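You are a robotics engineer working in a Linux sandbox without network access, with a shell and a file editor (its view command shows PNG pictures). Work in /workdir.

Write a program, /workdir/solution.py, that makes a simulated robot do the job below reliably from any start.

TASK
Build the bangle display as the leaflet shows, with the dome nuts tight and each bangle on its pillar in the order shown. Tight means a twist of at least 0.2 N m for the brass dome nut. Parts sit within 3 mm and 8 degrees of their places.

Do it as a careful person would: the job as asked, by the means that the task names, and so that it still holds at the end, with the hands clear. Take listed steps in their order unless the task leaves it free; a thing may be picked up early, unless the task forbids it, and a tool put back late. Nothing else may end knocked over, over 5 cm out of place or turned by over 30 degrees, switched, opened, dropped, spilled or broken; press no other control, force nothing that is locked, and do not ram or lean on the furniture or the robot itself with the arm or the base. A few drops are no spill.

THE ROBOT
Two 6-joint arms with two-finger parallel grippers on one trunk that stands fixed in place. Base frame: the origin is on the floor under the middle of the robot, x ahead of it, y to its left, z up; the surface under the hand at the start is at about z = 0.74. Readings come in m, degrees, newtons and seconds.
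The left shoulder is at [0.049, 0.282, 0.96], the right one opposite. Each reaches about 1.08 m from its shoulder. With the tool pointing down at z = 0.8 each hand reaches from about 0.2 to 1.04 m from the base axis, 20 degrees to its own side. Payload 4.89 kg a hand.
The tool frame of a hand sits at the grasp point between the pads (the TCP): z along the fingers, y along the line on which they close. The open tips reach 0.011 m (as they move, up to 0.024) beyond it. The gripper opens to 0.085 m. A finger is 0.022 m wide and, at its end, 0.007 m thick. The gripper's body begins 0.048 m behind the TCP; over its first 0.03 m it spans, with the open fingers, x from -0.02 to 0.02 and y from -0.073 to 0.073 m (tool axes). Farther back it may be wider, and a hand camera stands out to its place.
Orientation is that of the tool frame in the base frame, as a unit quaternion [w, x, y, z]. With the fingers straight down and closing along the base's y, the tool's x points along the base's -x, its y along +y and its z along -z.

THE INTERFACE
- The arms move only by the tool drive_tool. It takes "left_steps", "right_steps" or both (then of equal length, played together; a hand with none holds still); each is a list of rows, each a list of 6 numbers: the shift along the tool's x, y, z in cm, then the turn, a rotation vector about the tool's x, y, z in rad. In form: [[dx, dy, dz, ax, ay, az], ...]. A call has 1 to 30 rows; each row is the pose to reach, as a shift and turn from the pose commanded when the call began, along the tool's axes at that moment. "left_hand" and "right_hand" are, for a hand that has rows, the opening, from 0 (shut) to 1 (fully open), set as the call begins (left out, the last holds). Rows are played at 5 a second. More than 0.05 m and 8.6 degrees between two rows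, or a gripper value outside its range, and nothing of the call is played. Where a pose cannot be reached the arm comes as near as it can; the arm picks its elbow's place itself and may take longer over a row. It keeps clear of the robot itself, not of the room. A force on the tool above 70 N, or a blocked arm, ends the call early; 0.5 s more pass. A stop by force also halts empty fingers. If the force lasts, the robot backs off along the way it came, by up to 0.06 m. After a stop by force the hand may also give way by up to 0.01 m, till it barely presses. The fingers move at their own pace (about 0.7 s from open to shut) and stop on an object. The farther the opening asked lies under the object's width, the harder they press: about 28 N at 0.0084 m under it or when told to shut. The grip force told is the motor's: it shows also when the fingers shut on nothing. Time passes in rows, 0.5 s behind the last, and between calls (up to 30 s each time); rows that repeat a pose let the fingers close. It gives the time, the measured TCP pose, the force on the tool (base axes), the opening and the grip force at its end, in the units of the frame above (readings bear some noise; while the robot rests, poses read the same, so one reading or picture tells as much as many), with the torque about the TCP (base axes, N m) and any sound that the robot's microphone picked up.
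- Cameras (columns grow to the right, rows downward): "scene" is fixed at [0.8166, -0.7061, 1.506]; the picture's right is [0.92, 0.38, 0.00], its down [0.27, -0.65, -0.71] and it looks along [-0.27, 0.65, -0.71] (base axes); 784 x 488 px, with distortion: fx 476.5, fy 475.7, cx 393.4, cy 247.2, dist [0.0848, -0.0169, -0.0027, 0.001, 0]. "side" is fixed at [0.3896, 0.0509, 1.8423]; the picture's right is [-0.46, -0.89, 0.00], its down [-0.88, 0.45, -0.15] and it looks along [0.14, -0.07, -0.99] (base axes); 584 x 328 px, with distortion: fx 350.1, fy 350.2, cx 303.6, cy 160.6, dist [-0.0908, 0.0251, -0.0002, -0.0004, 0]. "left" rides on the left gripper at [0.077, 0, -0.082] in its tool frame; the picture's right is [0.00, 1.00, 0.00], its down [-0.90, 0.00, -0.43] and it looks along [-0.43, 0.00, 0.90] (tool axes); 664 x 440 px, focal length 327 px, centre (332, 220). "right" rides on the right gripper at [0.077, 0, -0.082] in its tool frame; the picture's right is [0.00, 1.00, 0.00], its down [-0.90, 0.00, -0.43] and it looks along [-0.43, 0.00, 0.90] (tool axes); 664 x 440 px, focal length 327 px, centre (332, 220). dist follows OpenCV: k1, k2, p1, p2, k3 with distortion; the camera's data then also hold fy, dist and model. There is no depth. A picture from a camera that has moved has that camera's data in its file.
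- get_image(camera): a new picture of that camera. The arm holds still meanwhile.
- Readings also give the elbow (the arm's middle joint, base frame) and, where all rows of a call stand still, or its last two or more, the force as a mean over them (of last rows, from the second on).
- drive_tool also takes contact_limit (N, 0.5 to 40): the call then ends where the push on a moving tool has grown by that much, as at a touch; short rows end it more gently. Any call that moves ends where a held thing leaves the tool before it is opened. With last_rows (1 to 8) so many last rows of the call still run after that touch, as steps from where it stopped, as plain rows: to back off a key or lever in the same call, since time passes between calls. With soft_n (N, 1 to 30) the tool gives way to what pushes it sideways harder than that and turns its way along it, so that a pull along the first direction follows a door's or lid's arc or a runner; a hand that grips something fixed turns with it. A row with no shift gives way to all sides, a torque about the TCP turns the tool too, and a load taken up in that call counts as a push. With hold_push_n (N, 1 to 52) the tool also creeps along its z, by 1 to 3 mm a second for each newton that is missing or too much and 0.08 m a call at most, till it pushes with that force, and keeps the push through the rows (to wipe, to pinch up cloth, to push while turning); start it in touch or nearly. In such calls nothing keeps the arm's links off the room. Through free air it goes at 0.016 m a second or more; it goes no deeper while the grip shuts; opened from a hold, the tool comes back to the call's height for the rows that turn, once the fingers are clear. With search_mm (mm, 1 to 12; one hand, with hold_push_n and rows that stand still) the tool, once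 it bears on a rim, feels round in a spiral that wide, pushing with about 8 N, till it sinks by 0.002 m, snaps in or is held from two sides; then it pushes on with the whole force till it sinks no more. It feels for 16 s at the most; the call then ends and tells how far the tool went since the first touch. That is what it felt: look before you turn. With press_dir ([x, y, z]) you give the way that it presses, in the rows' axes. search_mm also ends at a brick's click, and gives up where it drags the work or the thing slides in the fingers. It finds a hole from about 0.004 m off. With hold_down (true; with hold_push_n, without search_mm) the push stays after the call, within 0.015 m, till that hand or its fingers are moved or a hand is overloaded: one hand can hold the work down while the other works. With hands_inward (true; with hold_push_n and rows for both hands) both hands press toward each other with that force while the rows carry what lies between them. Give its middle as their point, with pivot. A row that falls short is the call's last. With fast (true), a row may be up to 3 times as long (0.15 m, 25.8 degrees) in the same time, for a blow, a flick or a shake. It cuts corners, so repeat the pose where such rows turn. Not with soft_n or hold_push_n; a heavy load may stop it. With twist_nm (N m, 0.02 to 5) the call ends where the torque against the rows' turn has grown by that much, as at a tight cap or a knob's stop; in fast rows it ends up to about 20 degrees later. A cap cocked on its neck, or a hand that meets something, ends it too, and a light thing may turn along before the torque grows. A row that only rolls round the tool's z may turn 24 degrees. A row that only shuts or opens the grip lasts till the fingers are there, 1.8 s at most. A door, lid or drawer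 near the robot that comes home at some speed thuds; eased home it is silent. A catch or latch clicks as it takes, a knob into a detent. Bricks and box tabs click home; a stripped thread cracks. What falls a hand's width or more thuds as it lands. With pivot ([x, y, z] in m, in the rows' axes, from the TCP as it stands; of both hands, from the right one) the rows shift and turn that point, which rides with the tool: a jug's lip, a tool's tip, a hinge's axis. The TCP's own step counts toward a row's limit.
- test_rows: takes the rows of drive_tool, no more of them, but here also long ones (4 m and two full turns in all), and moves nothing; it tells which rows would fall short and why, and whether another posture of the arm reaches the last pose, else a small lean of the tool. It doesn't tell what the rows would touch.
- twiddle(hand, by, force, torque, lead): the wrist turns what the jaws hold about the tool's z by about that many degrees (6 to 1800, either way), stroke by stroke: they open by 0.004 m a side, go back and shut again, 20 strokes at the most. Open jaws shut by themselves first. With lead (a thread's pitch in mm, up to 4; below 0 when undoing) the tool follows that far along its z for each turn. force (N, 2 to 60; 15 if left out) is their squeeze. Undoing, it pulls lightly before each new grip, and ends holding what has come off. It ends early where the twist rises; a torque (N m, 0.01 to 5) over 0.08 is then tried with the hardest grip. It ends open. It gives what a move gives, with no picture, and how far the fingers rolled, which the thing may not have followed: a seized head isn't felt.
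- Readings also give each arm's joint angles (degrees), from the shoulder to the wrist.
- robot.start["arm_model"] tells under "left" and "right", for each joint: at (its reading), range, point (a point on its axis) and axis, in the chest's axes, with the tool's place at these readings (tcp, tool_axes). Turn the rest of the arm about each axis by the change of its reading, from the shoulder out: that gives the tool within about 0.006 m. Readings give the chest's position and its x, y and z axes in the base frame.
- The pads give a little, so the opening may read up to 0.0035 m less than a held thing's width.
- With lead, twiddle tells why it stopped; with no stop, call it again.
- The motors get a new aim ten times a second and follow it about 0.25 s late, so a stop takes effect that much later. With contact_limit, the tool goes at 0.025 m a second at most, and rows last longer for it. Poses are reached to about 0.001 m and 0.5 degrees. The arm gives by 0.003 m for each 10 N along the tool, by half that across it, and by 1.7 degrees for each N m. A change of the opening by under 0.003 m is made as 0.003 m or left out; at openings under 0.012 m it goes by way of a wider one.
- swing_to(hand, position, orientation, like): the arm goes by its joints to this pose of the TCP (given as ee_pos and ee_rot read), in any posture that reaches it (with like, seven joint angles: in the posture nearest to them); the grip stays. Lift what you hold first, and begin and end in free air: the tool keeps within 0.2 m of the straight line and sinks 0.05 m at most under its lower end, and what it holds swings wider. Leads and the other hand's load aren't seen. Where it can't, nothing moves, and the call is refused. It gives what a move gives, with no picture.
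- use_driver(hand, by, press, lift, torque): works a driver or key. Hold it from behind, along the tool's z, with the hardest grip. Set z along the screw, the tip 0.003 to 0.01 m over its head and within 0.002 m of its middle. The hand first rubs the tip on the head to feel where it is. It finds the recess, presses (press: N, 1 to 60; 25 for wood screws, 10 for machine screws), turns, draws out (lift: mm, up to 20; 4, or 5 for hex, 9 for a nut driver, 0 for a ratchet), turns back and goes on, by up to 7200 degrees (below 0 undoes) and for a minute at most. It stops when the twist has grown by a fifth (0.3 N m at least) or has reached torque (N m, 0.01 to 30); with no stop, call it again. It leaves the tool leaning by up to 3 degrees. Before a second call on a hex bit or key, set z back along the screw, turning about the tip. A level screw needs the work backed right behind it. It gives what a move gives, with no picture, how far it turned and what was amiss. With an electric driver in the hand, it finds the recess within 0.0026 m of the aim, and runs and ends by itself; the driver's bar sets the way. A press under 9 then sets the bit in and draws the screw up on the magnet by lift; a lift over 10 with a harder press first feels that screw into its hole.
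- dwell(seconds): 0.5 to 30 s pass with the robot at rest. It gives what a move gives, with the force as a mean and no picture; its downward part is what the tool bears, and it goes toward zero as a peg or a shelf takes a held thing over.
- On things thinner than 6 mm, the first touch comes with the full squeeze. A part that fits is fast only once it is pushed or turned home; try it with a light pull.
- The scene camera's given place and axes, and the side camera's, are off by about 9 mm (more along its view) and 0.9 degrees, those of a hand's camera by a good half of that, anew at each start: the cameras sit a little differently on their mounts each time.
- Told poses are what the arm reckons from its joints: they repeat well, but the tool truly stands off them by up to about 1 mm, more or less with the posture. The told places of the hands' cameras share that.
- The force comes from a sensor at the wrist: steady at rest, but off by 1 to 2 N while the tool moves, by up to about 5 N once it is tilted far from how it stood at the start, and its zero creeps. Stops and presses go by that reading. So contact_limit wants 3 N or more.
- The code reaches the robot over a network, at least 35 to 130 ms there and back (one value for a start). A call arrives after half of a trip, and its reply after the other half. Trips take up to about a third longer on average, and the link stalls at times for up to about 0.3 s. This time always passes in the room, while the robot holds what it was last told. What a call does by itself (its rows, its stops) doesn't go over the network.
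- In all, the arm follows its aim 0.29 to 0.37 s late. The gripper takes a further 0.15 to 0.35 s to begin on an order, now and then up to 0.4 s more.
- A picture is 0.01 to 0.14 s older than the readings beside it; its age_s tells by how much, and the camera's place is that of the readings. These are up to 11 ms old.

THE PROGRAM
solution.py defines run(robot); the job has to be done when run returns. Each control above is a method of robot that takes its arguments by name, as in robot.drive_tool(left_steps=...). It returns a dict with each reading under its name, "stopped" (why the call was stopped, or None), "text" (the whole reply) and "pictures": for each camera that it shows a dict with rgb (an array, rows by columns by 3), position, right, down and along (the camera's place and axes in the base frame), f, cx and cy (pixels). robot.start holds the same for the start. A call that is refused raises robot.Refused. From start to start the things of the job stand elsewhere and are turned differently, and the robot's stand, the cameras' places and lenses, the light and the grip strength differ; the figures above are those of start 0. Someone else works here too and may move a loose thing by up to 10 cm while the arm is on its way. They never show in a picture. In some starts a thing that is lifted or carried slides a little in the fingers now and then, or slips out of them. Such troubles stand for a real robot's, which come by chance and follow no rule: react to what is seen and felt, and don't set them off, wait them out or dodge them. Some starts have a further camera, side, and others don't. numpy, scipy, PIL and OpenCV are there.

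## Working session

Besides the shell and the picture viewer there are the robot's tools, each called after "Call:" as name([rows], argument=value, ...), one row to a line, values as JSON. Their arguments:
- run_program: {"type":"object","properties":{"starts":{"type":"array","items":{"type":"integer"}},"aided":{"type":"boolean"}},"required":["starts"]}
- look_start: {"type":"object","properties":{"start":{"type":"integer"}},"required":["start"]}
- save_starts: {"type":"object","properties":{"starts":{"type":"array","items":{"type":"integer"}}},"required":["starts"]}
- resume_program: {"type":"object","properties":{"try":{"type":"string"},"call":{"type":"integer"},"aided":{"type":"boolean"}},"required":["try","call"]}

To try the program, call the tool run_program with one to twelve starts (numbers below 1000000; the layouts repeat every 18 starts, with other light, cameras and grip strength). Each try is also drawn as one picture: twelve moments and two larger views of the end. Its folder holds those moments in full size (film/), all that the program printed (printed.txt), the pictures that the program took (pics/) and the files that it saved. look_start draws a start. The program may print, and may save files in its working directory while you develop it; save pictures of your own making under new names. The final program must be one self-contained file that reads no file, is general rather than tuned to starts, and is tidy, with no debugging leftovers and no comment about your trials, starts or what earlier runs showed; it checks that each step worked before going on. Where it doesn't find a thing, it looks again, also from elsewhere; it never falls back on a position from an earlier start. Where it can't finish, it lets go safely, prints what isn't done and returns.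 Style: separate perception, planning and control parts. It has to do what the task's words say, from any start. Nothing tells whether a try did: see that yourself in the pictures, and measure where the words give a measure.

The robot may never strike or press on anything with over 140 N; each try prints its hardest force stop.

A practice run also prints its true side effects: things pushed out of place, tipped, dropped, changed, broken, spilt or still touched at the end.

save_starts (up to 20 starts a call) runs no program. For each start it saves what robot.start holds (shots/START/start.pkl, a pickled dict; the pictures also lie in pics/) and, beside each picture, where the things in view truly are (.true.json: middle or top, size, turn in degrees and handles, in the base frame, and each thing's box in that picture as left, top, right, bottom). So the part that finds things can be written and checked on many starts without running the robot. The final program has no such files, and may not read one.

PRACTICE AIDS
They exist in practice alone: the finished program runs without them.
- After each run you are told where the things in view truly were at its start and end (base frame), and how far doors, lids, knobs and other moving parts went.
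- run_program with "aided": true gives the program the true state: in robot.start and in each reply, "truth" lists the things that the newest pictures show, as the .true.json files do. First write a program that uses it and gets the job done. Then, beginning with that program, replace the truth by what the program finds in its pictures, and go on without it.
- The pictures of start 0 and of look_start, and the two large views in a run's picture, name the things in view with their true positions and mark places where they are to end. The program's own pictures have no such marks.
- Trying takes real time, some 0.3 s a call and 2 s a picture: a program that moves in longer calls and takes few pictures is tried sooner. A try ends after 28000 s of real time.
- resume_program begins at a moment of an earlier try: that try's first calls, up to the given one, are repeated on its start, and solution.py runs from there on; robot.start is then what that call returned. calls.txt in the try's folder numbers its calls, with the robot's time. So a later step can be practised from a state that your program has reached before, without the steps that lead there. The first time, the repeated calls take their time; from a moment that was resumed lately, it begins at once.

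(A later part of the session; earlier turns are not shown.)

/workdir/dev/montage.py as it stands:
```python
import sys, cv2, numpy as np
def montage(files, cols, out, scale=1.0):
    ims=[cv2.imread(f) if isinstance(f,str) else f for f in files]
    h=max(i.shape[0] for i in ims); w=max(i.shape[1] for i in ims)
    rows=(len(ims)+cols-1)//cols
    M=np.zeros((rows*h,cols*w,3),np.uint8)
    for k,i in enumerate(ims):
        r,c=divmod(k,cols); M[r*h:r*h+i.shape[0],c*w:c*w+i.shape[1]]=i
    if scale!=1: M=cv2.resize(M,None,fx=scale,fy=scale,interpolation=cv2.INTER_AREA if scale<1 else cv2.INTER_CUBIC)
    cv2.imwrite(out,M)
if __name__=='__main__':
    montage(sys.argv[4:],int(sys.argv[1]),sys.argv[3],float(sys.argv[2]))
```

Call:
run_program(starts=[0,10,6], aided=true)

```text
start 0: the program ran to its end; ended at 92 s after 53 calls; force stops 0; side effects: none; picture: runs/012_start0/film.png
truly, at the start (base frame, m): oak display base middle [0.62, 0.019, 0.789], turned -93.0 degrees; cream velvet pillar middle [0.485, -0.192, 0.771], turned -142.0 degrees; cream velvet pillar middle [0.592, -0.232, 0.771], turned -173.0 degrees; cream velvet pillar middle [0.826, -0.171, 0.771], turned -76.0 degrees; black display bangle middle [0.718, 0.373, 0.745], turned -136.0 degrees; tan display bangle middle [0.71, -0.265, 0.745], turned -170.0 degrees; red display bangle middle [0.426, 0.157, 0.745], turned -115.0 degrees; brown studded display bangle middle [0.529, -0.335, 0.745], turned -123.0 degrees; pink glitter display bangle middle [0.755, 0.26, 0.745], turned -108.0 degrees; silver glitter display bangle middle [0.578, 0.382, 0.745], turned 6.0 degrees; blue display bangle middle [0.576, 0.261, 0.745], turned -149.0 degrees; green display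 bangle middle [0.444, 0.397, 0.745], turned 158.0 degrees; purple display bangle middle [0.636, -0.37, 0.745], turned -75.0 degrees; black sign post middle [0.752, -0.109, 0.827], turned -108.0 degrees; black sign post middle [0.735, -0.16, 0.827], turned -108.0 degrees; header sign middle [0.777, 0.073, 0.765], turned 131.0 degrees
truly, at the end (base frame, m): oak display base middle [0.62, 0.019, 0.789], turned -93.0 degrees; cream velvet pillar middle [0.485, -0.192, 0.771], turned -142.0 degrees; cream velvet pillar middle [0.592, -0.232, 0.771], turned -173.0 degrees; cream velvet pillar middle [0.826, -0.171, 0.771], turned -76.0 degrees; black display bangle middle [0.718, 0.373, 0.745], turned -136.0 degrees; tan display bangle middle [0.71, -0.265, 0.745], turned -170.0 degrees; red display bangle middle [0.426, 0.157, 0.745], turned -115.0 degrees; brown studded display bangle middle [0.529, -0.335, 0.745], turned -123.0 degrees; pink glitter display bangle middle [0.755, 0.26, 0.745], turned -108.0 degrees; silver glitter display bangle middle [0.578, 0.382, 0.745], turned 6.0 degrees; blue display bangle middle [0.576, 0.261, 0.745], turned -149.0 degrees; green display bangle middle [0.444, 0.397, 0.745], turned 158.0 degrees; purple display bangle middle [0.636, -0.37, 0.745], turned -75.0 degrees; black sign post middle [0.752, -0.109, 0.827], turned -108.0 degrees; black sign post middle [0.735, -0.16, 0.827], turned -108.0 degrees; header sign middle [0.777, 0.073, 0.765], turned 131.0 degrees
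 0.    0.    0.   ] err [ 0.4  0.6 -0.1  0.2 -0.2 -0. ] []
STOP stopped in row 9 (left hand): the force on the tool changed by as much as was asked; the commanded pose now lies on the row's line, as far along as the tool got
touch [ 652.6         153.1         786.7         229.18281248 -229.18189575   -0.45836379] [-1.1, -0.3, 2.4] stopped in row 9 (left hand): the force on the tool changed by as much as was asked; the commanded pose now lies on the row's line, as far along as the tool got
dwell [ 652.6         153.1         786.7         229.18281248 -229.18189575   -0.45836379] [-0.3, -0.4, 0.2]
left t 41.0 [0.652 0.153 1.    0.    0.    0.   ] err [-1.2 -0.3  0.2  0.2  0.3  0.2] []
left t 46.5 [0.42 0.58 1.08 0.   0.   0.  ] err [ 1.   0.8 -2.3 -0.5  0.2 -0.2] []
right t 50.0 [ 0.564 -0.12   1.078  0.     0.     0.   ] err [ 0.2  0.6 -0.5  0.   0.  -0.1] []
right t 52.2 [ 0.514 -0.261  1.078  0.     0.     0.   ] err [-0.2 -0.6 -0.3  0.   0.  -0.1] []
right t 54.8 [ 0.754 -0.261  1.078  0.     0.     0.   ] err [-0.2  0.1  0.2  0.   0.  -0.1] []
right t 57.4 [ 0.754 -0.021  1.078  0.     0.     0.   ] err [ 0.2  0.8  1.3  0.  -0.2  0.1] []
right t 61.3 [  0.62    0.034   0.998 -90.      0.      0.   ] err [ 0.  -0.8 -0.1  0.2  0.3  0. ] []
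right t 65.1 [0.605 0.019 0.998 0.    0.    0.   ] err [ 0.5  0.3 -0.2 -0.5  0.   0.3] []
right t 68.9 [ 0.62   0.004  0.998 90.     0.     0.   ] err [ 0.4 -0.1 -0.   0.1 -0.2 -0. ] []
right t 72.1 [  0.629   0.016   0.978 160.      0.      0.   ] err [-0.6 -0.3 -0.7  0.1 -0.1 -0.3] []
right t 77.8 [ 0.638 -0.117  0.98   0.     0.     0.   ] err [ 0.6 -0.2 -0.2  0.   0.3  0.3] []
right t 80.0 [ 0.638 -0.117  0.8    0.     0.     0.   ] err [-0.3 -0.6  0.2  0.1 -0.1  0.1] []
STOP stopped in row 10 (right hand): the force on the tool changed by as much as was asked; the commanded pose now lies on the row's line, as far along as the tool got
touch [ 637.7        -117.6         785.7         114.59152083 -114.70595941  114.47677667] [0.4, 0.0, 0.4] stopped in row 10 (right hand): the force on the tool changed by as much as was asked; the commanded pose now lies on the row's line, as far along as the tool got
dwell [ 637.7        -117.6         785.7         114.59152083 -114.70595941  114.47677667] [0.4, 0.1, 0.2]
right t 86.1 [ 0.638 -0.117  1.     0.     0.     0.   ] err [-0.5  1.6  0.1  0.1 -0.2 -0.5] []
right t 91.7 [ 0.42 -0.58  1.08  0.    0.    0.  ] err [-1.1  0.5 -1.9  0.1  0.2  0.2] []
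real 65.89062166213989

start 10: the program ran to its end; ended at 94 s after 53 calls; force stops 0; side effects: none; picture: runs/012_start10/film.png
truly, at the start (base frame, m): oak display base middle [0.764, 0.038, 0.789], turned -91.0 degrees; cream velvet pillar middle [0.581, -0.188, 0.771], turned 115.0 degrees; cream velvet pillar middle [0.641, -0.063, 0.771], turned 114.0 degrees; cream velvet pillar middle [0.587, -0.297, 0.771], turned 127.0 degrees; black display bangle middle [1.02, 0.319, 0.745], turned 72.0 degrees; tan display bangle middle [0.952, -0.246, 0.745], turned -92.0 degrees; red display bangle middle [0.639, 0.292, 0.745], turned -168.0 degrees; brown studded display bangle middle [0.781, -0.182, 0.745], turned 99.0 degrees; pink glitter display bangle middle [0.9, 0.268, 0.745], turned -150.0 degrees; silver glitter display bangle middle [0.74, 0.254, 0.745], turned 6.0 degrees; blue display bangle middle [0.63, 0.125, 0.745], turned 93.0 degrees; green display bangle middle [0.747, 0.36, 0.745], turned -107.0 degrees; purple display bangle middle [0.729, -0.312, 0.745], turned 80.0 degrees; black sign post middle [0.884, -0.081, 0.827], turned -100.0 degrees; black sign post middle [0.875, -0.134, 0.827], turned -100.0 degrees; header sign middle [0.893, 0.062, 0.765], turned -81.0 degrees
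truly, at the end (base frame, m): oak display base middle [0.764, 0.038, 0.789], turned -91.0 degrees; cream velvet pillar middle [0.581, -0.188, 0.771], turned 115.0 degrees; cream velvet pillar middle [0.641, -0.063, 0.771], turned 114.0 degrees; cream velvet pillar middle [0.587, -0.297, 0.771], turned 127.0 degrees; black display bangle middle [1.02, 0.319, 0.745], turned 72.0 degrees; tan display bangle middle [0.952, -0.246, 0.745], turned -92.0 degrees; red display bangle middle [0.639, 0.292, 0.745], turned -168.0 degrees; brown studded display bangle middle [0.781, -0.182, 0.745], turned 99.0 degrees; pink glitter display bangle middle [0.9, 0.268, 0.745], turned -150.0 degrees; silver glitter display bangle middle [0.74, 0.254, 0.745], turned 6.0 degrees; blue display bangle middle [0.63, 0.125, 0.745], turned 93.0 degrees; green display bangle middle [0.747, 0.36, 0.745], turned -107.0 degrees; purple display bangle middle [0.729, -0.312, 0.745], turned 80.0 degrees; black sign post middle [0.884, -0.081, 0.827], turned -100.0 degrees; black sign post middle [0.875, -0.134, 0.827], turned -100.0 degrees; header sign middle [0.893, 0.062, 0.765], turned -81.0 degrees
91 0.173 0.8   0.    0.    0.   ] err [-0.4 -0.1  0.3  0.3 -0.   0.2] []
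STOP stopped in row 11 (left hand): the force on the tool changed by as much as was asked; the commanded pose now lies on the row's line, as far along as the tool got
touch [791.3        172.4        785.3        343.77364576  -0.68754225 229.18074985] [0.0, 0.0, 1.5] stopped in row 11 (left hand): the force on the tool changed by as much as was asked; the commanded pose now lies on the row's line, as far along as the tool got
dwell [791.3        172.4        785.3        343.77364576  -0.68754225 229.18074985] [-0.1, -0.2, 0.8]
left t 42.3 [0.791 0.173 1.    0.    0.    0.   ] err [ 0.1  0.9 -0.3 -0.2 -0.2 -0.3] []
left t 48.1 [0.42 0.58 1.08 0.   0.   0.  ] err [-1.1 -0.5 -1.5 -0.2  0.   0.1] []
right t 51.7 [ 0.564 -0.12   1.078  0.     0.     0.   ] err [-0.1  0.7 -0.3  0.   0.   0.1] []
right t 53.9 [ 0.658 -0.242  1.078  0.     0.     0.   ] err [ 0.1 -0.7  0.1  0.   0.   0.1] []
right t 56.5 [ 0.898 -0.242  1.078  0.     6.847  1.455] err [-0.3  0.1 -0.3  0.  -0.2 -0.4] []
right t 59.1 [ 0.898 -0.002  1.078  0.    21.474 10.717] err [0.2 0.1 1.1 0.  0.4 0.3] []
right t 63.5 [  0.764   0.053   0.998 -90.      0.      0.   ] err [-0.4 -0.   0.4  0.2 -0.1 -0.1] []
right t 67.3 [0.749 0.038 0.998 0.    0.    0.   ] err [ 0.4 -0.3  0.2 -0.3  0.2 -0. ] []
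right t 71.1 [ 0.764  0.023  0.998 90.     0.     0.   ] err [-0.4  0.3 -0.5  0.4 -0.2 -0. ] []
right t 74.3 [  0.773   0.035   0.978 160.      0.      0.   ] err [ 0.2 -0.1 -0.  -0.4 -0.1 -0.3] []
right t 79.7 [ 0.787 -0.097  0.98   0.     0.     0.   ] err [ 0.9  0.  -0.7  0.3  0.1  0.1] []
right t 81.9 [ 0.787 -0.097  0.8    0.     0.     0.   ] err [-0.5  0.4 -0.3 -0.2 -0.1  0.1] []
STOP stopped in row 10 (right hand): the force on the tool changed by as much as was asked; the commanded pose now lies on the row's line, as far along as the tool got
touch [ 785.8         -97.2         785.9        -229.18281248    0.22918212  114.59106246] [-2.1, -0.5, 5.9] stopped in row 10 (right hand): the force on the tool changed by as much as was asked; the commanded pose now lies on the row's line, as far along as the tool got
dwell [ 786.          -97.2         785.9        -229.18281248    0.22918212  114.59106246] [-1.0, -0.4, 2.7]
right t 88.0 [ 0.787 -0.097  1.     0.     0.     0.   ] err [ 0.3 -0.1  0.2 -0.2 -0.1  0.1] []
right t 94.1 [ 0.42 -0.58  1.08  0.    0.    0.  ] err [-0.7  0.4  0.6  0.1 -0.   0.1] []
real 66.71306443214417

start 6: the program ran to its end; ended at 94 s after 53 calls; force stops 0; side effects: none; picture: runs/012_start6/film.png
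truly, at the start (base frame, m): oak display base middle [0.607, 0.155, 0.789], turned -87.0 degrees; cream velvet pillar middle [0.493, -0.109, 0.771], turned 178.0 degrees; cream velvet pillar middle [0.586, -0.092, 0.771], turned -117.0 degrees; cream velvet pillar middle [0.825, -0.187, 0.771], turned 99.0 degrees; black display bangle middle [0.884, 0.419, 0.745], turned 134.0 degrees; tan display bangle middle [0.724, -0.278, 0.745], turned 140.0 degrees; red display bangle middle [0.443, 0.284, 0.745], turned 41.0 degrees; brown studded display bangle middle [0.608, -0.213, 0.745], turned 22.0 degrees; pink glitter display bangle middle [0.758, 0.333, 0.745], turned -30.0 degrees; silver glitter display bangle middle [0.591, 0.483, 0.745], turned 27.0 degrees; blue display bangle middle [0.661, 0.371, 0.745], turned 92.0 degrees; green display bangle middle [0.478, 0.474, 0.745], turned -55.0 degrees; purple display bangle middle [0.722, -0.116, 0.745], turned -119.0 degrees; black sign post middle [0.729, 0.025, 0.827], turned -98.0 degrees; black sign post middle [0.721, -0.029, 0.827], turned -98.0 degrees; header sign middle [0.751, 0.148, 0.765], turned -111.0 degrees
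truly, at the end (base frame, m): oak display base middle [0.607, 0.155, 0.789], turned -87.0 degrees; cream velvet pillar middle [0.493, -0.109, 0.771], turned 178.0 degrees; cream velvet pillar middle [0.586, -0.092, 0.771], turned -117.0 degrees; cream velvet pillar middle [0.825, -0.187, 0.771], turned 99.0 degrees; black display bangle middle [0.884, 0.419, 0.745], turned 134.0 degrees; tan display bangle middle [0.724, -0.278, 0.745], turned 140.0 degrees; red display bangle middle [0.443, 0.284, 0.745], turned 41.0 degrees; brown studded display bangle middle [0.608, -0.213, 0.745], turned 22.0 degrees; pink glitter display bangle middle [0.758, 0.333, 0.745], turned -30.0 degrees; silver glitter display bangle middle [0.591, 0.483, 0.745], turned 27.0 degrees; blue display bangle middle [0.661, 0.371, 0.745], turned 92.0 degrees; green display bangle middle [0.478, 0.474, 0.745], turned -55.0 degrees; purple display bangle middle [0.722, -0.116, 0.745], turned -119.0 degrees; black sign post middle [0.729, 0.025, 0.827], turned -98.0 degrees; black sign post middle [0.721, -0.029, 0.827], turned -98.0 degrees; header sign middle [0.751, 0.148, 0.765], turned -111.0 degrees
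 []
left t 37.2 [0.625 0.291 0.8   0.    0.    0.   ] err [-0.7  0.3 -0.3  0.   0.1 -0.3] []
STOP stopped in row 9 (left hand): the force on the tool changed by as much as was asked; the commanded pose now lies on the row's line, as far along as the tool got
touch [ 624.4         291.3         785.9           0.          114.59117706 -343.77353117] [0.4, 0.0, 0.8] stopped in row 9 (left hand): the force on the tool changed by as much as was asked; the commanded pose now lies on the row's line, as far along as the tool got
dwell [ 624.4         291.3         785.9           0.          114.59117706 -343.77353117] [0.1, 0.2, 0.3]
left t 43.2 [0.625 0.291 1.    0.    0.    0.   ] err [ 0.4 -1.1  0.6  0.  -0.2  0.1] []
left t 48.2 [0.42 0.58 1.08 0.   0.   0.  ] err [-1.5 -0.9  0.1  0.  -0.2  0.1] []
right t 51.8 [ 0.564 -0.12   1.078  0.     0.     0.   ] err [0.  0.3 0.4 0.  0.  0. ] []
right t 53.6 [ 0.501 -0.125  1.078  0.     0.     0.   ] err [ 0.6 -0.3 -0.4  0.   0.   0. ] []
right t 56.3 [ 0.741 -0.125  1.078  0.     0.     0.   ] err [-0.2 -0.2  0.   0.   0.   0. ] []
right t 58.9 [0.741 0.115 1.078 0.    7.076 5.562] err [-0.4  0.2  0.4 -0.1  0.  -0.1] []
right t 63.0 [  0.607   0.17    0.998 -90.      0.      0.   ] err [ 0.5 -0.1 -0.7  0.   0.1  0.1] []
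right t 66.8 [0.592 0.155 0.998 0.    0.    0.   ] err [-0.1  0.1  0.7 -0.1 -0.1  0.3] []
right t 70.7 [ 0.607  0.14   0.998 90.     0.     0.   ] err [ 0.  -0.3 -0.   0.4  0.2 -0.3] []
right t 73.9 [  0.616   0.152   0.978 160.      0.      0.   ] err [-0.  -0.3 -0.4 -0.1 -0.  -0.1] []
right t 79.4 [0.639 0.021 0.98  0.    0.    0.   ] err [ 0.2  0.1  0.2 -0.2 -0.2  0.2] []
right t 81.8 [0.639 0.021 0.8   0.    0.    0.   ] err [-0.  -0.2 -0.2  0.3  0.  -0.2] []
STOP stopped in row 9 (right hand): the force on the tool changed by as much as was asked; the commanded pose now lies on the row's line, as far along as the tool got
touch [ 639.1          21.3         785.9         343.77364576    0.68754225 -229.18074985] [-0.5, 0.2, 1.4] stopped in row 9 (right hand): the force on the tool changed by as much as was asked; the commanded pose now lies on the row's line, as far along as the tool got
dwell [ 639.           21.3         785.9         343.77364576    0.68754225 -229.18074985] [-0.4, 0.0, 0.5]
right t 87.8 [0.639 0.021 1.    0.    0.    0.   ] err [-0.2 -0.4  0.1 -0.2  0.1 -0.2] []
right t 94.2 [ 0.42 -0.58  1.08  0.    0.    0.  ] err [ 0.6 -1.2 -3.4 -0.1  0.1  0.1] []
real 70.49131560325623
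```

```bash
cd /workdir; ls runs
```

```text
002_start0
003_start0
004_start0
005_start0
006_start0
007_start0
008_start0
009_start0
010_start0
011_start0
012_start0
012_start10
012_start6
```

```bash
cd /workdir; sed -i 's/^LOG=\[\]/LOG=[]\nprint=lambda *a:None/' dev/collect.py; python3 dev/montage.py 4 0.7 v/a.png $(ls runs/012_start10/pics/*_left.png runs/012_start10/pics/*_right.png | grep -v 000_)
```

```text
(no output)
```

Call:
run_program(starts=[19,20,21,22,23,25,26,27,30,31,34,35], aided=true)

```text
start 19: the program ran to its end; ended at 94 s after 53 calls; force stops 0; side effects: none; picture: runs/013_start19/film.png
truly, at the start (base frame, m): oak display base middle [0.612, 0.02, 0.789], turned -90.0 degrees; cream velvet pillar middle [0.57, -0.393, 0.771], turned 171.0 degrees; cream velvet pillar middle [0.759, -0.204, 0.771], turned -94.0 degrees; cream velvet pillar middle [0.684, -0.208, 0.771], turned 76.0 degrees; black display bangle middle [0.797, 0.295, 0.745], turned 146.0 degrees; tan display bangle middle [0.794, -0.314, 0.745], turned -2.0 degrees; red display bangle middle [0.467, 0.261, 0.745], turned 18.0 degrees; brown studded display bangle middle [0.504, -0.279, 0.745], turned -47.0 degrees; pink glitter display bangle middle [0.668, 0.25, 0.745], turned 91.0 degrees; silver glitter display bangle middle [0.576, 0.368, 0.745], turned -64.0 degrees; blue display bangle middle [0.564, 0.243, 0.745], turned -95.0 degrees; green display bangle middle [0.464, 0.388, 0.745], turned -82.0 degrees; purple display bangle middle [0.463, -0.098, 0.745], turned 14.0 degrees; black sign post middle [0.734, -0.004, 0.827], turned -97.0 degrees; black sign post middle [0.727, -0.058, 0.827], turned -97.0 degrees; header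 sign middle [0.807, 0.036, 0.765], turned 97.0 degrees
truly, at the end (base frame, m): oak display base middle [0.612, 0.02, 0.789], turned -90.0 degrees; cream velvet pillar middle [0.57, -0.393, 0.771], turned 171.0 degrees; cream velvet pillar middle [0.759, -0.204, 0.771], turned -94.0 degrees; cream velvet pillar middle [0.684, -0.208, 0.771], turned 76.0 degrees; black display bangle middle [0.797, 0.295, 0.745], turned 146.0 degrees; tan display bangle middle [0.794, -0.314, 0.745], turned -2.0 degrees; red display bangle middle [0.467, 0.261, 0.745], turned 18.0 degrees; brown studded display bangle middle [0.504, -0.279, 0.745], turned -47.0 degrees; pink glitter display bangle middle [0.668, 0.25, 0.745], turned 91.0 degrees; silver glitter display bangle middle [0.576, 0.368, 0.745], turned -64.0 degrees; blue display bangle middle [0.564, 0.243, 0.745], turned -95.0 degrees; green display bangle middle [0.464, 0.388, 0.745], turned -82.0 degrees; purple display bangle middle [0.463, -0.098, 0.745], turned 14.0 degrees; black sign post middle [0.734, -0.004, 0.827], turned -97.0 degrees; black sign post middle [0.727, -0.058, 0.827], turned -97.0 degrees; header sign middle [0.807, 0.036, 0.765], turned 97.0 degrees

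start 20: the program ran to its end; ended at 95 s after 53 calls; force stops 0; side effects: none; picture: runs/013_start20/film.png
truly, at the start (base frame, m): oak display base middle [0.616, -0.09, 0.789], turned -89.0 degrees; cream velvet pillar middle [0.698, -0.337, 0.771], turned -101.0 degrees; cream velvet pillar middle [0.475, -0.268, 0.771], turned 144.0 degrees; cream velvet pillar middle [0.901, -0.242, 0.771], turned -13.0 degrees; black display bangle middle [0.757, 0.26, 0.745], turned -179.0 degrees; tan display bangle middle [0.8, -0.453, 0.745], turned -28.0 degrees; red display bangle middle [0.5, 0.156, 0.745], turned 165.0 degrees; brown studded display bangle middle [0.575, -0.47, 0.745], turned 57.0 degrees; pink glitter display bangle middle [0.787, 0.158, 0.745], turned -90.0 degrees; silver glitter display bangle middle [0.601, 0.281, 0.745], turned 1.0 degrees; blue display bangle middle [0.618, 0.15, 0.745], turned 29.0 degrees; green display bangle middle [0.474, 0.249, 0.745], turned 89.0 degrees; purple display bangle middle [0.589, -0.325, 0.745], turned -61.0 degrees; black sign post middle [0.75, -0.155, 0.827], turned -86.0 degrees; black sign post middle [0.754, -0.209, 0.827], turned -86.0 degrees; header sign middle [0.767, 0.009, 0.765], turned -118.0 degrees
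truly, at the end (base frame, m): oak display base middle [0.616, -0.09, 0.789], turned -89.0 degrees; cream velvet pillar middle [0.698, -0.337, 0.771], turned -101.0 degrees; cream velvet pillar middle [0.475, -0.268, 0.771], turned 144.0 degrees; cream velvet pillar middle [0.901, -0.242, 0.771], turned -13.0 degrees; black display bangle middle [0.757, 0.26, 0.745], turned -179.0 degrees; tan display bangle middle [0.8, -0.453, 0.745], turned -28.0 degrees; red display bangle middle [0.5, 0.156, 0.745], turned 165.0 degrees; brown studded display bangle middle [0.575, -0.47, 0.745], turned 57.0 degrees; pink glitter display bangle middle [0.787, 0.158, 0.745], turned -90.0 degrees; silver glitter display bangle middle [0.601, 0.281, 0.745], turned 1.0 degrees; blue display bangle middle [0.618, 0.15, 0.745], turned 29.0 degrees; green display bangle middle [0.474, 0.249, 0.745], turned 89.0 degrees; purple display bangle middle [0.589, -0.325, 0.745], turned -61.0 degrees; black sign post middle [0.75, -0.155, 0.827], turned -86.0 degrees; black sign post middle [0.754, -0.209, 0.827], turned -86.0 degrees; header sign middle [0.767, 0.009, 0.765], turned -118.0 degrees

start 21: the program ran to its end; ended at 94 s after 53 calls; force stops 0; side effects: none; picture: runs/013_start21/film.png
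truly, at the start (base frame, m): oak display base middle [0.712, -0.08, 0.789], turned -90.0 degrees; cream velvet pillar middle [0.542, -0.2, 0.771], turned -87.0 degrees; cream velvet pillar middle [0.696, -0.324, 0.771], turned -103.0 degrees; cream velvet pillar middle [0.828, -0.31, 0.771], turned 92.0 degrees; black display bangle middle [0.904, 0.232, 0.745], turned 21.0 degrees; tan display bangle middle [0.895, -0.436, 0.745], turned 35.0 degrees; red display bangle middle [0.554, 0.042, 0.745], turned 40.0 degrees; brown studded display bangle middle [0.574, -0.283, 0.745], turned 169.0 degrees; pink glitter display bangle middle [0.758, 0.148, 0.745], turned 138.0 degrees; silver glitter display bangle middle [0.681, 0.259, 0.745], turned -69.0 degrees; blue display bangle middle [0.602, 0.14, 0.745], turned -3.0 degrees; green display bangle middle [0.573, 0.27, 0.745], turned 121.0 degrees; purple display bangle middle [0.611, -0.423, 0.745], turned 122.0 degrees; black sign post middle [0.875, -0.18, 0.827], turned -78.0 degrees; black sign post middle [0.887, -0.233, 0.827], turned -78.0 degrees; header sign middle [0.86, 0.044, 0.765], turned 107.0 degrees
truly, at the end (base frame, m): oak display base middle [0.712, -0.08, 0.789], turned -90.0 degrees; cream velvet pillar middle [0.542, -0.2, 0.771], turned -87.0 degrees; cream velvet pillar middle [0.696, -0.324, 0.771], turned -103.0 degrees; cream velvet pillar middle [0.828, -0.31, 0.771], turned 92.0 degrees; black display bangle middle [0.904, 0.232, 0.745], turned 21.0 degrees; tan display bangle middle [0.895, -0.436, 0.745], turned 35.0 degrees; red display bangle middle [0.554, 0.042, 0.745], turned 40.0 degrees; brown studded display bangle middle [0.574, -0.283, 0.745], turned 169.0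 degrees; pink glitter display bangle middle [0.758, 0.148, 0.745], turned 138.0 degrees; silver glitter display bangle middle [0.681, 0.259, 0.745], turned -69.0 degrees; blue display bangle middle [0.602, 0.14, 0.745], turned -3.0 degrees; green display bangle middle [0.573, 0.27, 0.745], turned 121.0 degrees; purple display bangle middle [0.611, -0.423, 0.745], turned 122.0 degrees; black sign post middle [0.875, -0.18, 0.827], turned -78.0 degrees; black sign post middle [0.887, -0.233, 0.827], turned -78.0 degrees; header sign middle [0.86, 0.044, 0.765], turned 107.0 degrees

start 22: the program ran to its end; ended at 91 s after 53 calls; force stops 0; side effects: none; picture: runs/013_start22/film.png
truly, at the start (base frame, m): oak display base middle [0.711, -0.021, 0.789], turned -90.0 degrees; cream velvet pillar middle [0.594, -0.22, 0.771], turned 65.0 degrees; cream velvet pillar middle [0.748, -0.255, 0.771], turned -118.0 degrees; cream velvet pillar middle [0.93, -0.353, 0.771], turned 140.0 degrees; black display bangle middle [0.85, 0.07, 0.745], turned -166.0 degrees; tan display bangle middle [0.832, -0.413, 0.745], turned -133.0 degrees; red display bangle middle [0.561, 0.27, 0.745], turned -39.0 degrees; brown studded display bangle middle [0.592, -0.397, 0.745], turned 81.0 degrees; pink glitter display bangle middle [0.876, 0.238, 0.745], turned -100.0 degrees; silver glitter display bangle middle [0.74, 0.337, 0.745], turned -117.0 degrees; blue display bangle middle [0.712, 0.203, 0.745], turned -35.0 degrees; green display bangle middle [0.565, 0.113, 0.745], turned -119.0 degrees; purple display bangle middle [0.701, -0.392, 0.745], turned 138.0 degrees; black sign post middle [0.842, -0.142, 0.827], turned -95.0 degrees; black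 sign post middle [0.838, -0.196, 0.827], turned -95.0 degrees; header sign middle [0.914, -0.146, 0.765], turned 79.0 degrees
truly, at the end (base frame, m): oak display base middle [0.711, -0.021, 0.789], turned -90.0 degrees; cream velvet pillar middle [0.594, -0.22, 0.771], turned 65.0 degrees; cream velvet pillar middle [0.748, -0.255, 0.771], turned -118.0 degrees; cream velvet pillar middle [0.93, -0.353, 0.771], turned 140.0 degrees; black display bangle middle [0.85, 0.07, 0.745], turned -166.0 degrees; tan display bangle middle [0.832, -0.413, 0.745], turned -133.0 degrees; red display bangle middle [0.561, 0.27, 0.745], turned -39.0 degrees; brown studded display bangle middle [0.592, -0.397, 0.745], turned 81.0 degrees; pink glitter display bangle middle [0.876, 0.238, 0.745], turned -100.0 degrees; silver glitter display bangle middle [0.74, 0.337, 0.745], turned -117.0 degrees; blue display bangle middle [0.712, 0.203, 0.745], turned -35.0 degrees; green display bangle middle [0.565, 0.113, 0.745], turned -119.0 degrees; purple display bangle middle [0.701, -0.392, 0.745], turned 138.0 degrees; black sign post middle [0.842, -0.142, 0.827], turned -95.0 degrees; black sign post middle [0.838, -0.196, 0.827], turned -95.0 degrees; header sign middle [0.914, -0.146, 0.765], turned 79.0 degrees

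start 23: the program ran to its end; ended at 92 s after 53 calls; force stops 0; side effects: none; picture: runs/013_start23/film.png
truly, at the start (base frame, m): oak display base middle [0.588, 0.025, 0.789], turned -89.0 degrees; cream velvet pillar middle [0.782, -0.199, 0.771], turned 127.0 degrees; cream velvet pillar middle [0.644, -0.233, 0.771], turned 129.0 degrees; cream velvet pillar middle [0.565, -0.376, 0.771], turned -162.0 degrees; black display bangle middle [0.846, 0.333, 0.745], turned 176.0 degrees; tan display bangle middle [0.725, -0.372, 0.745], turned 178.0 degrees; red display bangle middle [0.473, 0.245, 0.745], turned 152.0 degrees; brown studded display bangle middle [0.456, -0.244, 0.745], turned -22.0 degrees; pink glitter display bangle middle [0.742, 0.257, 0.745], turned 28.0 degrees; silver glitter display bangle middle [0.663, 0.388, 0.745], turned -83.0 degrees; blue display bangle middle [0.603, 0.256, 0.745], turned -113.0 degrees; green display bangle middle [0.528, 0.37, 0.745], turned -138.0 degrees; purple display bangle middle [0.453, -0.06, 0.745], turned 14.0 degrees; black sign post middle [0.745, -0.048, 0.827], turned -79.0 degrees; black sign post middle [0.756, -0.101, 0.827], turned -79.0 degrees; header sign middle [0.783, 0.076, 0.765], turned -73.0 degrees
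truly, at the end (base frame, m): oak display base middle [0.588, 0.025, 0.789], turned -89.0 degrees; cream velvet pillar middle [0.782, -0.199, 0.771], turned 127.0 degrees; cream velvet pillar middle [0.644, -0.233, 0.771], turned 129.0 degrees; cream velvet pillar middle [0.565, -0.376, 0.771], turned -162.0 degrees; black display bangle middle [0.846, 0.333, 0.745], turned 176.0 degrees; tan display bangle middle [0.725, -0.372, 0.745], turned 178.0 degrees; red display bangle middle [0.473, 0.245, 0.745], turned 152.0 degrees; brown studded display bangle middle [0.456, -0.244, 0.745], turned -22.0 degrees; pink glitter display bangle middle [0.742, 0.257, 0.745], turned 28.0 degrees; silver glitter display bangle middle [0.663, 0.388, 0.745], turned -83.0 degrees; blue display bangle middle [0.603, 0.256, 0.745], turned -113.0 degrees; green display bangle middle [0.528, 0.37, 0.745], turned -138.0 degrees; purple display bangle middle [0.453, -0.06, 0.745], turned 14.0 degrees; black sign post middle [0.745, -0.048, 0.827], turned -79.0 degrees; black sign post middle [0.756, -0.101, 0.827], turned -79.0 degrees; header sign middle [0.783, 0.076, 0.765], turned -73.0 degrees

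start 25: the program ran to its end; ended at 93 s after 53 calls; force stops 0; side effects: none; picture: runs/013_start25/film.png
truly, at the start (base frame, m): oak display base middle [0.624, 0.12, 0.789], turned -89.0 degrees; cream velvet pillar middle [0.492, 0.016, 0.771], turned -180.0 degrees; cream velvet pillar middle [0.726, -0.156, 0.771], turned -97.0 degrees; cream velvet pillar middle [0.804, 0.142, 0.771], turned -177.0 degrees; black display bangle middle [0.852, 0.464, 0.745], turned 79.0 degrees; tan display bangle middle [0.826, -0.268, 0.745], turned 141.0 degrees; red display bangle middle [0.486, 0.291, 0.745], turned -82.0 degrees; brown studded display bangle middle [0.478, -0.216, 0.745], turned -175.0 degrees; pink glitter display bangle middle [0.733, 0.399, 0.745], turned -9.0 degrees; silver glitter display bangle middle [0.582, 0.479, 0.745], turned 55.0 degrees; blue display bangle middle [0.596, 0.344, 0.745], turned -117.0 degrees; green display bangle middle [0.468, 0.405, 0.745], turned 15.0 degrees; purple display bangle middle [0.629, -0.23, 0.745], turned -55.0 degrees; black sign post middle [0.76, 0.049, 0.827], turned -74.0 degrees; black sign post middle [0.775, -0.003, 0.827], turned -74.0 degrees; header sign middle [0.726, 0.175, 0.765], turned -86.0 degrees
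truly, at the end (base frame, m): oak display base middle [0.624, 0.12, 0.789], turned -89.0 degrees; cream velvet pillar middle [0.492, 0.016, 0.771], turned -180.0 degrees; cream velvet pillar middle [0.726, -0.156, 0.771], turned -97.0 degrees; cream velvet pillar middle [0.804, 0.142, 0.771], turned -177.0 degrees; black display bangle middle [0.852, 0.464, 0.745], turned 79.0 degrees; tan display bangle middle [0.826, -0.268, 0.745], turned 141.0 degrees; red display bangle middle [0.486, 0.291, 0.745], turned -82.0 degrees; brown studded display bangle middle [0.478, -0.216, 0.745], turned -175.0 degrees; pink glitter display bangle middle [0.733, 0.399, 0.745], turned -9.0 degrees; silver glitter display bangle middle [0.582, 0.479, 0.745], turned 55.0 degrees; blue display bangle middle [0.596, 0.344, 0.745], turned -117.0 degrees; green display bangle middle [0.468, 0.405, 0.745], turned 15.0 degrees; purple display bangle middle [0.629, -0.23, 0.745], turned -55.0 degrees; black sign post middle [0.76, 0.049, 0.827], turned -74.0 degrees; black sign post middle [0.775, -0.003, 0.827], turned -74.0 degrees; header sign middle [0.726, 0.175, 0.765], turned -86.0 degrees

start 26: the program ran to its end; ended at 94 s after 53 calls; force stops 0; side effects: none; picture: runs/013_start26/film.png
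truly, at the start (base frame, m): oak display base middle [0.762, -0.03, 0.789], turned -90.0 degrees; cream velvet pillar middle [0.607, -0.207, 0.771], turned -108.0 degrees; cream velvet pillar middle [0.898, -0.251, 0.771], turned 71.0 degrees; cream velvet pillar middle [0.809, -0.27, 0.771], turned -173.0 degrees; black display bangle middle [0.923, 0.304, 0.745], turned 50.0 degrees; tan display bangle middle [0.967, -0.361, 0.745], turned -38.0 degrees; red display bangle middle [0.758, 0.194, 0.745], turned -37.0 degrees; brown studded display bangle middle [0.659, -0.448, 0.745], turned 88.0 degrees; pink glitter display bangle middle [0.865, 0.198, 0.745], turned 93.0 degrees; silver glitter display bangle middle [0.616, 0.238, 0.745], turned -131.0 degrees; blue display bangle middle [0.813, 0.315, 0.745], turned -16.0 degrees; green display bangle middle [0.609, 0.121, 0.745], turned -54.0 degrees; purple display bangle middle [0.712, -0.291, 0.745], turned 46.0 degrees; black sign post middle [0.905, -0.122, 0.827], turned -72.0 degrees; black sign post middle [0.922, -0.173, 0.827], turned -72.0 degrees; header sign middle [0.953, 0.125, 0.765], turned 80.0 degrees
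truly, at the end (base frame, m): oak display base middle [0.762, -0.03, 0.789], turned -90.0 degrees; cream velvet pillar middle [0.607, -0.207, 0.771], turned -108.0 degrees; cream velvet pillar middle [0.898, -0.251, 0.771], turned 71.0 degrees; cream velvet pillar middle [0.809, -0.27, 0.771], turned -173.0 degrees; black display bangle middle [0.923, 0.304, 0.745], turned 50.0 degrees; tan display bangle middle [0.967, -0.361, 0.745], turned -38.0 degrees; red display bangle middle [0.758, 0.194, 0.745], turned -37.0 degrees; brown studded display bangle middle [0.659, -0.448, 0.745], turned 88.0 degrees; pink glitter display bangle middle [0.865, 0.198, 0.745], turned 93.0 degrees; silver glitter display bangle middle [0.616, 0.238, 0.745], turned -131.0 degrees; blue display bangle middle [0.813, 0.315, 0.745], turned -16.0 degrees; green display bangle middle [0.609, 0.121, 0.745], turned -54.0 degrees; purple display bangle middle [0.712, -0.291, 0.745], turned 46.0 degrees; black sign post middle [0.905, -0.122, 0.827], turned -72.0 degrees; black sign post middle [0.922, -0.173, 0.827], turned -72.0 degrees; header sign middle [0.953, 0.125, 0.765], turned 80.0 degrees

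start 27: the program ran to its end; ended at 93 s after 53 calls; force stops 0; side effects: none; picture: runs/013_start27/film.png
truly, at the start (base frame, m): oak display base middle [0.649, -0.125, 0.789], turned -83.0 degrees; cream velvet pillar middle [0.509, -0.29, 0.771], turned -20.0 degrees; cream velvet pillar middle [0.842, -0.245, 0.771], turned 130.0 degrees; cream velvet pillar middle [0.499, -0.19, 0.771], turned 65.0 degrees; black display bangle middle [0.619, 0.195, 0.745], turned 89.0 degrees; tan display bangle middle [0.738, -0.401, 0.745], turned 117.0 degrees; red display bangle middle [0.518, 0.119, 0.745], turned 64.0 degrees; brown studded display bangle middle [0.513, -0.432, 0.745], turned -20.0 degrees; pink glitter display bangle middle [0.858, 0.176, 0.745], turned -97.0 degrees; silver glitter display bangle middle [0.727, 0.327, 0.745], turned -61.0 degrees; blue display bangle middle [0.76, 0.192, 0.745], turned 91.0 degrees; green display bangle middle [0.604, 0.327, 0.745], turned -32.0 degrees; purple display bangle middle [0.626, -0.399, 0.745], turned 145.0 degrees; black sign post middle [0.79, -0.082, 0.827], turned -81.0 degrees; black sign post middle [0.798, -0.135, 0.827], turned -81.0 degrees; header sign middle [0.701, 0.092, 0.765], turned -166.0 degrees
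truly, at the end (base frame, m): oak display base middle [0.649, -0.125, 0.789], turned -83.0 degrees; cream velvet pillar middle [0.509, -0.29, 0.771], turned -20.0 degrees; cream velvet pillar middle [0.842, -0.245, 0.771], turned 130.0 degrees; cream velvet pillar middle [0.499, -0.19, 0.771], turned 65.0 degrees; black display bangle middle [0.619, 0.195, 0.745], turned 89.0 degrees; tan display bangle middle [0.738, -0.401, 0.745], turned 117.0 degrees; red display bangle middle [0.518, 0.119, 0.745], turned 64.0 degrees; brown studded display bangle middle [0.513, -0.432, 0.745], turned -20.0 degrees; pink glitter display bangle middle [0.858, 0.176, 0.745], turned -97.0 degrees; silver glitter display bangle middle [0.727, 0.327, 0.745], turned -61.0 degrees; blue display bangle middle [0.76, 0.192, 0.745], turned 91.0 degrees; green display bangle middle [0.604, 0.327, 0.745], turned -32.0 degrees; purple display bangle middle [0.626, -0.399, 0.745], turned 145.0 degrees; black sign post middle [0.79, -0.082, 0.827], turned -81.0 degrees; black sign post middle [0.798, -0.135, 0.827], turned -81.0 degrees; header sign middle [0.701, 0.092, 0.765], turned -166.0 degrees

start 30: the program ran to its end; ended at 93 s after 53 calls; force stops 0; side effects: none; picture: runs/013_start30/film.png
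truly, at the start (base frame, m): oak display base middle [0.73, -0.025, 0.789], turned -90.0 degrees; cream velvet pillar middle [0.53, -0.229, 0.771], turned 35.0 degrees; cream velvet pillar middle [0.571, -0.42, 0.771], turned 108.0 degrees; cream velvet pillar middle [0.977, -0.338, 0.771], turned -173.0 degrees; black display bangle middle [0.962, 0.282, 0.745], turned -5.0 degrees; tan display bangle middle [0.682, -0.352, 0.745], turned 77.0 degrees; red display bangle middle [0.595, 0.07, 0.745], turned 124.0 degrees; brown studded display bangle middle [0.864, -0.359, 0.745], turned 179.0 degrees; pink glitter display bangle middle [0.852, 0.243, 0.745], turned 91.0 degrees; silver glitter display bangle middle [0.585, 0.232, 0.745], turned -3.0 degrees; blue display bangle middle [0.728, 0.204, 0.745], turned -108.0 degrees; green display bangle middle [0.581, 0.329, 0.745], turned -12.0 degrees; purple display bangle middle [0.804, -0.256, 0.745], turned 156.0 degrees; black sign post middle [0.842, -0.118, 0.827], turned -90.0 degrees; black sign post middle [0.842, -0.172, 0.827], turned -90.0 degrees; header sign middle [0.894, 0.075, 0.765], turned -107.0 degrees
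truly, at the end (base frame, m): oak display base middle [0.73, -0.025, 0.789], turned -90.0 degrees; cream velvet pillar middle [0.53, -0.229, 0.771], turned 35.0 degrees; cream velvet pillar middle [0.571, -0.42, 0.771], turned 108.0 degrees; cream velvet pillar middle [0.977, -0.338, 0.771], turned -173.0 degrees; black display bangle middle [0.962, 0.282, 0.745], turned -5.0 degrees; tan display bangle middle [0.682, -0.352, 0.745], turned 77.0 degrees; red display bangle middle [0.595, 0.07, 0.745], turned 124.0 degrees; brown studded display bangle middle [0.864, -0.359, 0.745], turned 179.0 degrees; pink glitter display bangle middle [0.852, 0.243, 0.745], turned 91.0 degrees; silver glitter display bangle middle [0.585, 0.232, 0.745], turned -3.0 degrees; blue display bangle middle [0.728, 0.204, 0.745], turned -108.0 degrees; green display bangle middle [0.581, 0.329, 0.745], turned -12.0 degrees; purple display bangle middle [0.804, -0.256, 0.745], turned 156.0 degrees; black sign post middle [0.842, -0.118, 0.827], turned -90.0 degrees; black sign post middle [0.842, -0.172, 0.827], turned -90.0 degrees; header sign middle [0.894, 0.075, 0.765], turned -107.0 degrees

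start 31: the program ran to its end; ended at 91 s after 53 calls; force stops 0; side effects: none; picture: runs/013_start31/film.png
truly, at the start (base frame, m): oak display base middle [0.586, 0.033, 0.789], turned -88.0 degrees; cream velvet pillar middle [0.726, -0.392, 0.771], turned -171.0 degrees; cream velvet pillar middle [0.447, -0.059, 0.771], turned -6.0 degrees; cream velvet pillar middle [0.714, 0.105, 0.771], turned 75.0 degrees; black display bangle middle [0.824, 0.368, 0.745], turned 178.0 degrees; tan display bangle middle [0.886, -0.254, 0.745], turned 34.0 degrees; red display bangle middle [0.443, 0.164, 0.745], turned 133.0 degrees; brown studded display bangle middle [0.522, -0.232, 0.745], turned 67.0 degrees; pink glitter display bangle middle [0.712, 0.267, 0.745], turned -44.0 degrees; silver glitter display bangle middle [0.588, 0.362, 0.745], turned -9.0 degrees; blue display bangle middle [0.602, 0.26, 0.745], turned -118.0 degrees; green display bangle middle [0.472, 0.3, 0.745], turned 98.0 degrees; purple display bangle middle [0.679, -0.243, 0.745], turned -13.0 degrees; black sign post middle [0.739, -0.08, 0.827], turned -88.0 degrees; black sign post middle [0.741, -0.134, 0.827], turned -88.0 degrees; header sign middle [0.806, 0.189, 0.765], turned -93.0 degrees
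truly, at the end (base frame, m): oak display base middle [0.586, 0.033, 0.789], turned -88.0 degrees; cream velvet pillar middle [0.726, -0.392, 0.771], turned -171.0 degrees; cream velvet pillar middle [0.447, -0.059, 0.771], turned -6.0 degrees; cream velvet pillar middle [0.714, 0.105, 0.771], turned 75.0 degrees; black display bangle middle [0.824, 0.368, 0.745], turned 178.0 degrees; tan display bangle middle [0.886, -0.254, 0.745], turned 34.0 degrees; red display bangle middle [0.443, 0.164, 0.745], turned 133.0 degrees; brown studded display bangle middle [0.522, -0.232, 0.745], turned 67.0 degrees; pink glitter display bangle middle [0.712, 0.267, 0.745], turned -44.0 degrees; silver glitter display bangle middle [0.588, 0.362, 0.745], turned -9.0 degrees; blue display bangle middle [0.602, 0.26, 0.745], turned -118.0 degrees; green display bangle middle [0.472, 0.3, 0.745], turned 98.0 degrees; purple display bangle middle [0.679, -0.243, 0.745], turned -13.0 degrees; black sign post middle [0.739, -0.08, 0.827], turned -88.0 degrees; black sign post middle [0.741, -0.134, 0.827], turned -88.0 degrees; header sign middle [0.806, 0.189, 0.765], turned -93.0 degrees

start 34: the program ran to its end; ended at 97 s after 53 calls; force stops 0; side effects: none; picture: runs/013_start34/film.png
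truly, at the start (base frame, m): oak display base middle [0.696, -0.127, 0.789], turned -93.0 degrees; cream velvet pillar middle [0.555, -0.193, 0.771], turned -25.0 degrees; cream velvet pillar middle [0.771, -0.331, 0.771], turned -3.0 degrees; cream velvet pillar middle [0.565, -0.316, 0.771], turned 53.0 degrees; black display bangle middle [0.992, 0.18, 0.745], turned 136.0 degrees; tan display bangle middle [0.878, -0.379, 0.745], turned 1.0 degrees; red display bangle middle [0.552, 0.169, 0.745], turned 30.0 degrees; brown studded display bangle middle [0.561, -0.456, 0.745], turned -123.0 degrees; pink glitter display bangle middle [0.811, 0.162, 0.745], turned -20.0 degrees; silver glitter display bangle middle [0.795, 0.269, 0.745], turned -71.0 degrees; blue display bangle middle [0.697, 0.121, 0.745], turned -5.0 degrees; green display bangle middle [0.664, 0.311, 0.745], turned -35.0 degrees; purple display bangle middle [0.776, -0.429, 0.745], turned 149.0 degrees; black sign post middle [0.87, -0.163, 0.827], turned -104.0 degrees; black sign post middle [0.857, -0.215, 0.827], turned -104.0 degrees; header sign middle [0.862, -0.042, 0.765], turned 63.0 degrees
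truly, at the end (base frame, m): oak display base middle [0.696, -0.127, 0.789], turned -93.0 degrees; cream velvet pillar middle [0.555, -0.193, 0.771], turned -25.0 degrees; cream velvet pillar middle [0.771, -0.331, 0.771], turned -3.0 degrees; cream velvet pillar middle [0.565, -0.316, 0.771], turned 53.0 degrees; black display bangle middle [0.992, 0.18, 0.745], turned 136.0 degrees; tan display bangle middle [0.878, -0.379, 0.745], turned 1.0 degrees; red display bangle middle [0.552, 0.169, 0.745], turned 30.0 degrees; brown studded display bangle middle [0.561, -0.456, 0.745], turned -123.0 degrees; pink glitter display bangle middle [0.811, 0.162, 0.745], turned -20.0 degrees; silver glitter display bangle middle [0.795, 0.269, 0.745], turned -71.0 degrees; blue display bangle middle [0.697, 0.121, 0.745], turned -5.0 degrees; green display bangle middle [0.664, 0.311, 0.745], turned -35.0 degrees; purple display bangle middle [0.776, -0.429, 0.745], turned 149.0 degrees; black sign post middle [0.87, -0.163, 0.827], turned -104.0 degrees; black sign post middle [0.857, -0.215, 0.827], turned -104.0 degrees; header sign middle [0.862, -0.042, 0.765], turned 63.0 degrees

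start 35: the program ran to its end; ended at 92 s after 53 calls; force stops 0; side effects: none; picture: runs/013_start35/film.png
truly, at the start (base frame, m): oak display base middle [0.65, 0.041, 0.789], turned -87.0 degrees; cream velvet pillar middle [0.503, -0.034, 0.771], turned -60.0 degrees; cream velvet pillar middle [0.66, -0.19, 0.771], turned 51.0 degrees; cream velvet pillar middle [0.934, -0.302, 0.771], turned -81.0 degrees; black display bangle middle [0.834, 0.324, 0.745], turned -88.0 degrees; tan display bangle middle [0.836, -0.223, 0.745], turned 43.0 degrees; red display bangle middle [0.703, 0.431, 0.745], turned 154.0 degrees; brown studded display bangle middle [0.592, -0.294, 0.745], turned 16.0 degrees; pink glitter display bangle middle [0.828, 0.171, 0.745], turned 26.0 degrees; silver glitter display bangle middle [0.812, 0.478, 0.745], turned 168.0 degrees; blue display bangle middle [0.472, 0.244, 0.745], turned 20.0 degrees; green display bangle middle [0.589, 0.435, 0.745], turned 96.0 degrees; purple display bangle middle [0.708, -0.322, 0.745], turned 135.0 degrees; black sign post middle [0.826, -0.033, 0.827], turned -62.0 degrees; black sign post middle [0.851, -0.081, 0.827], turned -62.0 degrees; header sign middle [0.756, 0.107, 0.765], turned 90.0 degrees
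truly, at the end (base frame, m): oak display base middle [0.65, 0.041, 0.789], turned -87.0 degrees; cream velvet pillar middle [0.503, -0.034, 0.771], turned -60.0 degrees; cream velvet pillar middle [0.66, -0.19, 0.771], turned 51.0 degrees; cream velvet pillar middle [0.934, -0.302, 0.771], turned -81.0 degrees; black display bangle middle [0.834, 0.324, 0.745], turned -88.0 degrees; tan display bangle middle [0.836, -0.223, 0.745], turned 43.0 degrees; red display bangle middle [0.703, 0.431, 0.745], turned 154.0 degrees; brown studded display bangle middle [0.592, -0.294, 0.745], turned 16.0 degrees; pink glitter display bangle middle [0.828, 0.171, 0.745], turned 26.0 degrees; silver glitter display bangle middle [0.812, 0.478, 0.745], turned 168.0 degrees; blue display bangle middle [0.472, 0.244, 0.745], turned 20.0 degrees; green display bangle middle [0.589, 0.435, 0.745], turned 96.0 degrees; purple display bangle middle [0.708, -0.322, 0.745], turned 135.0 degrees; black sign post middle [0.826, -0.033, 0.827], turned -62.0 degrees; black sign post middle [0.851, -0.081, 0.827], turned -62.0 degrees; header sign middle [0.756, 0.107, 0.765], turned 90.0 degrees
```

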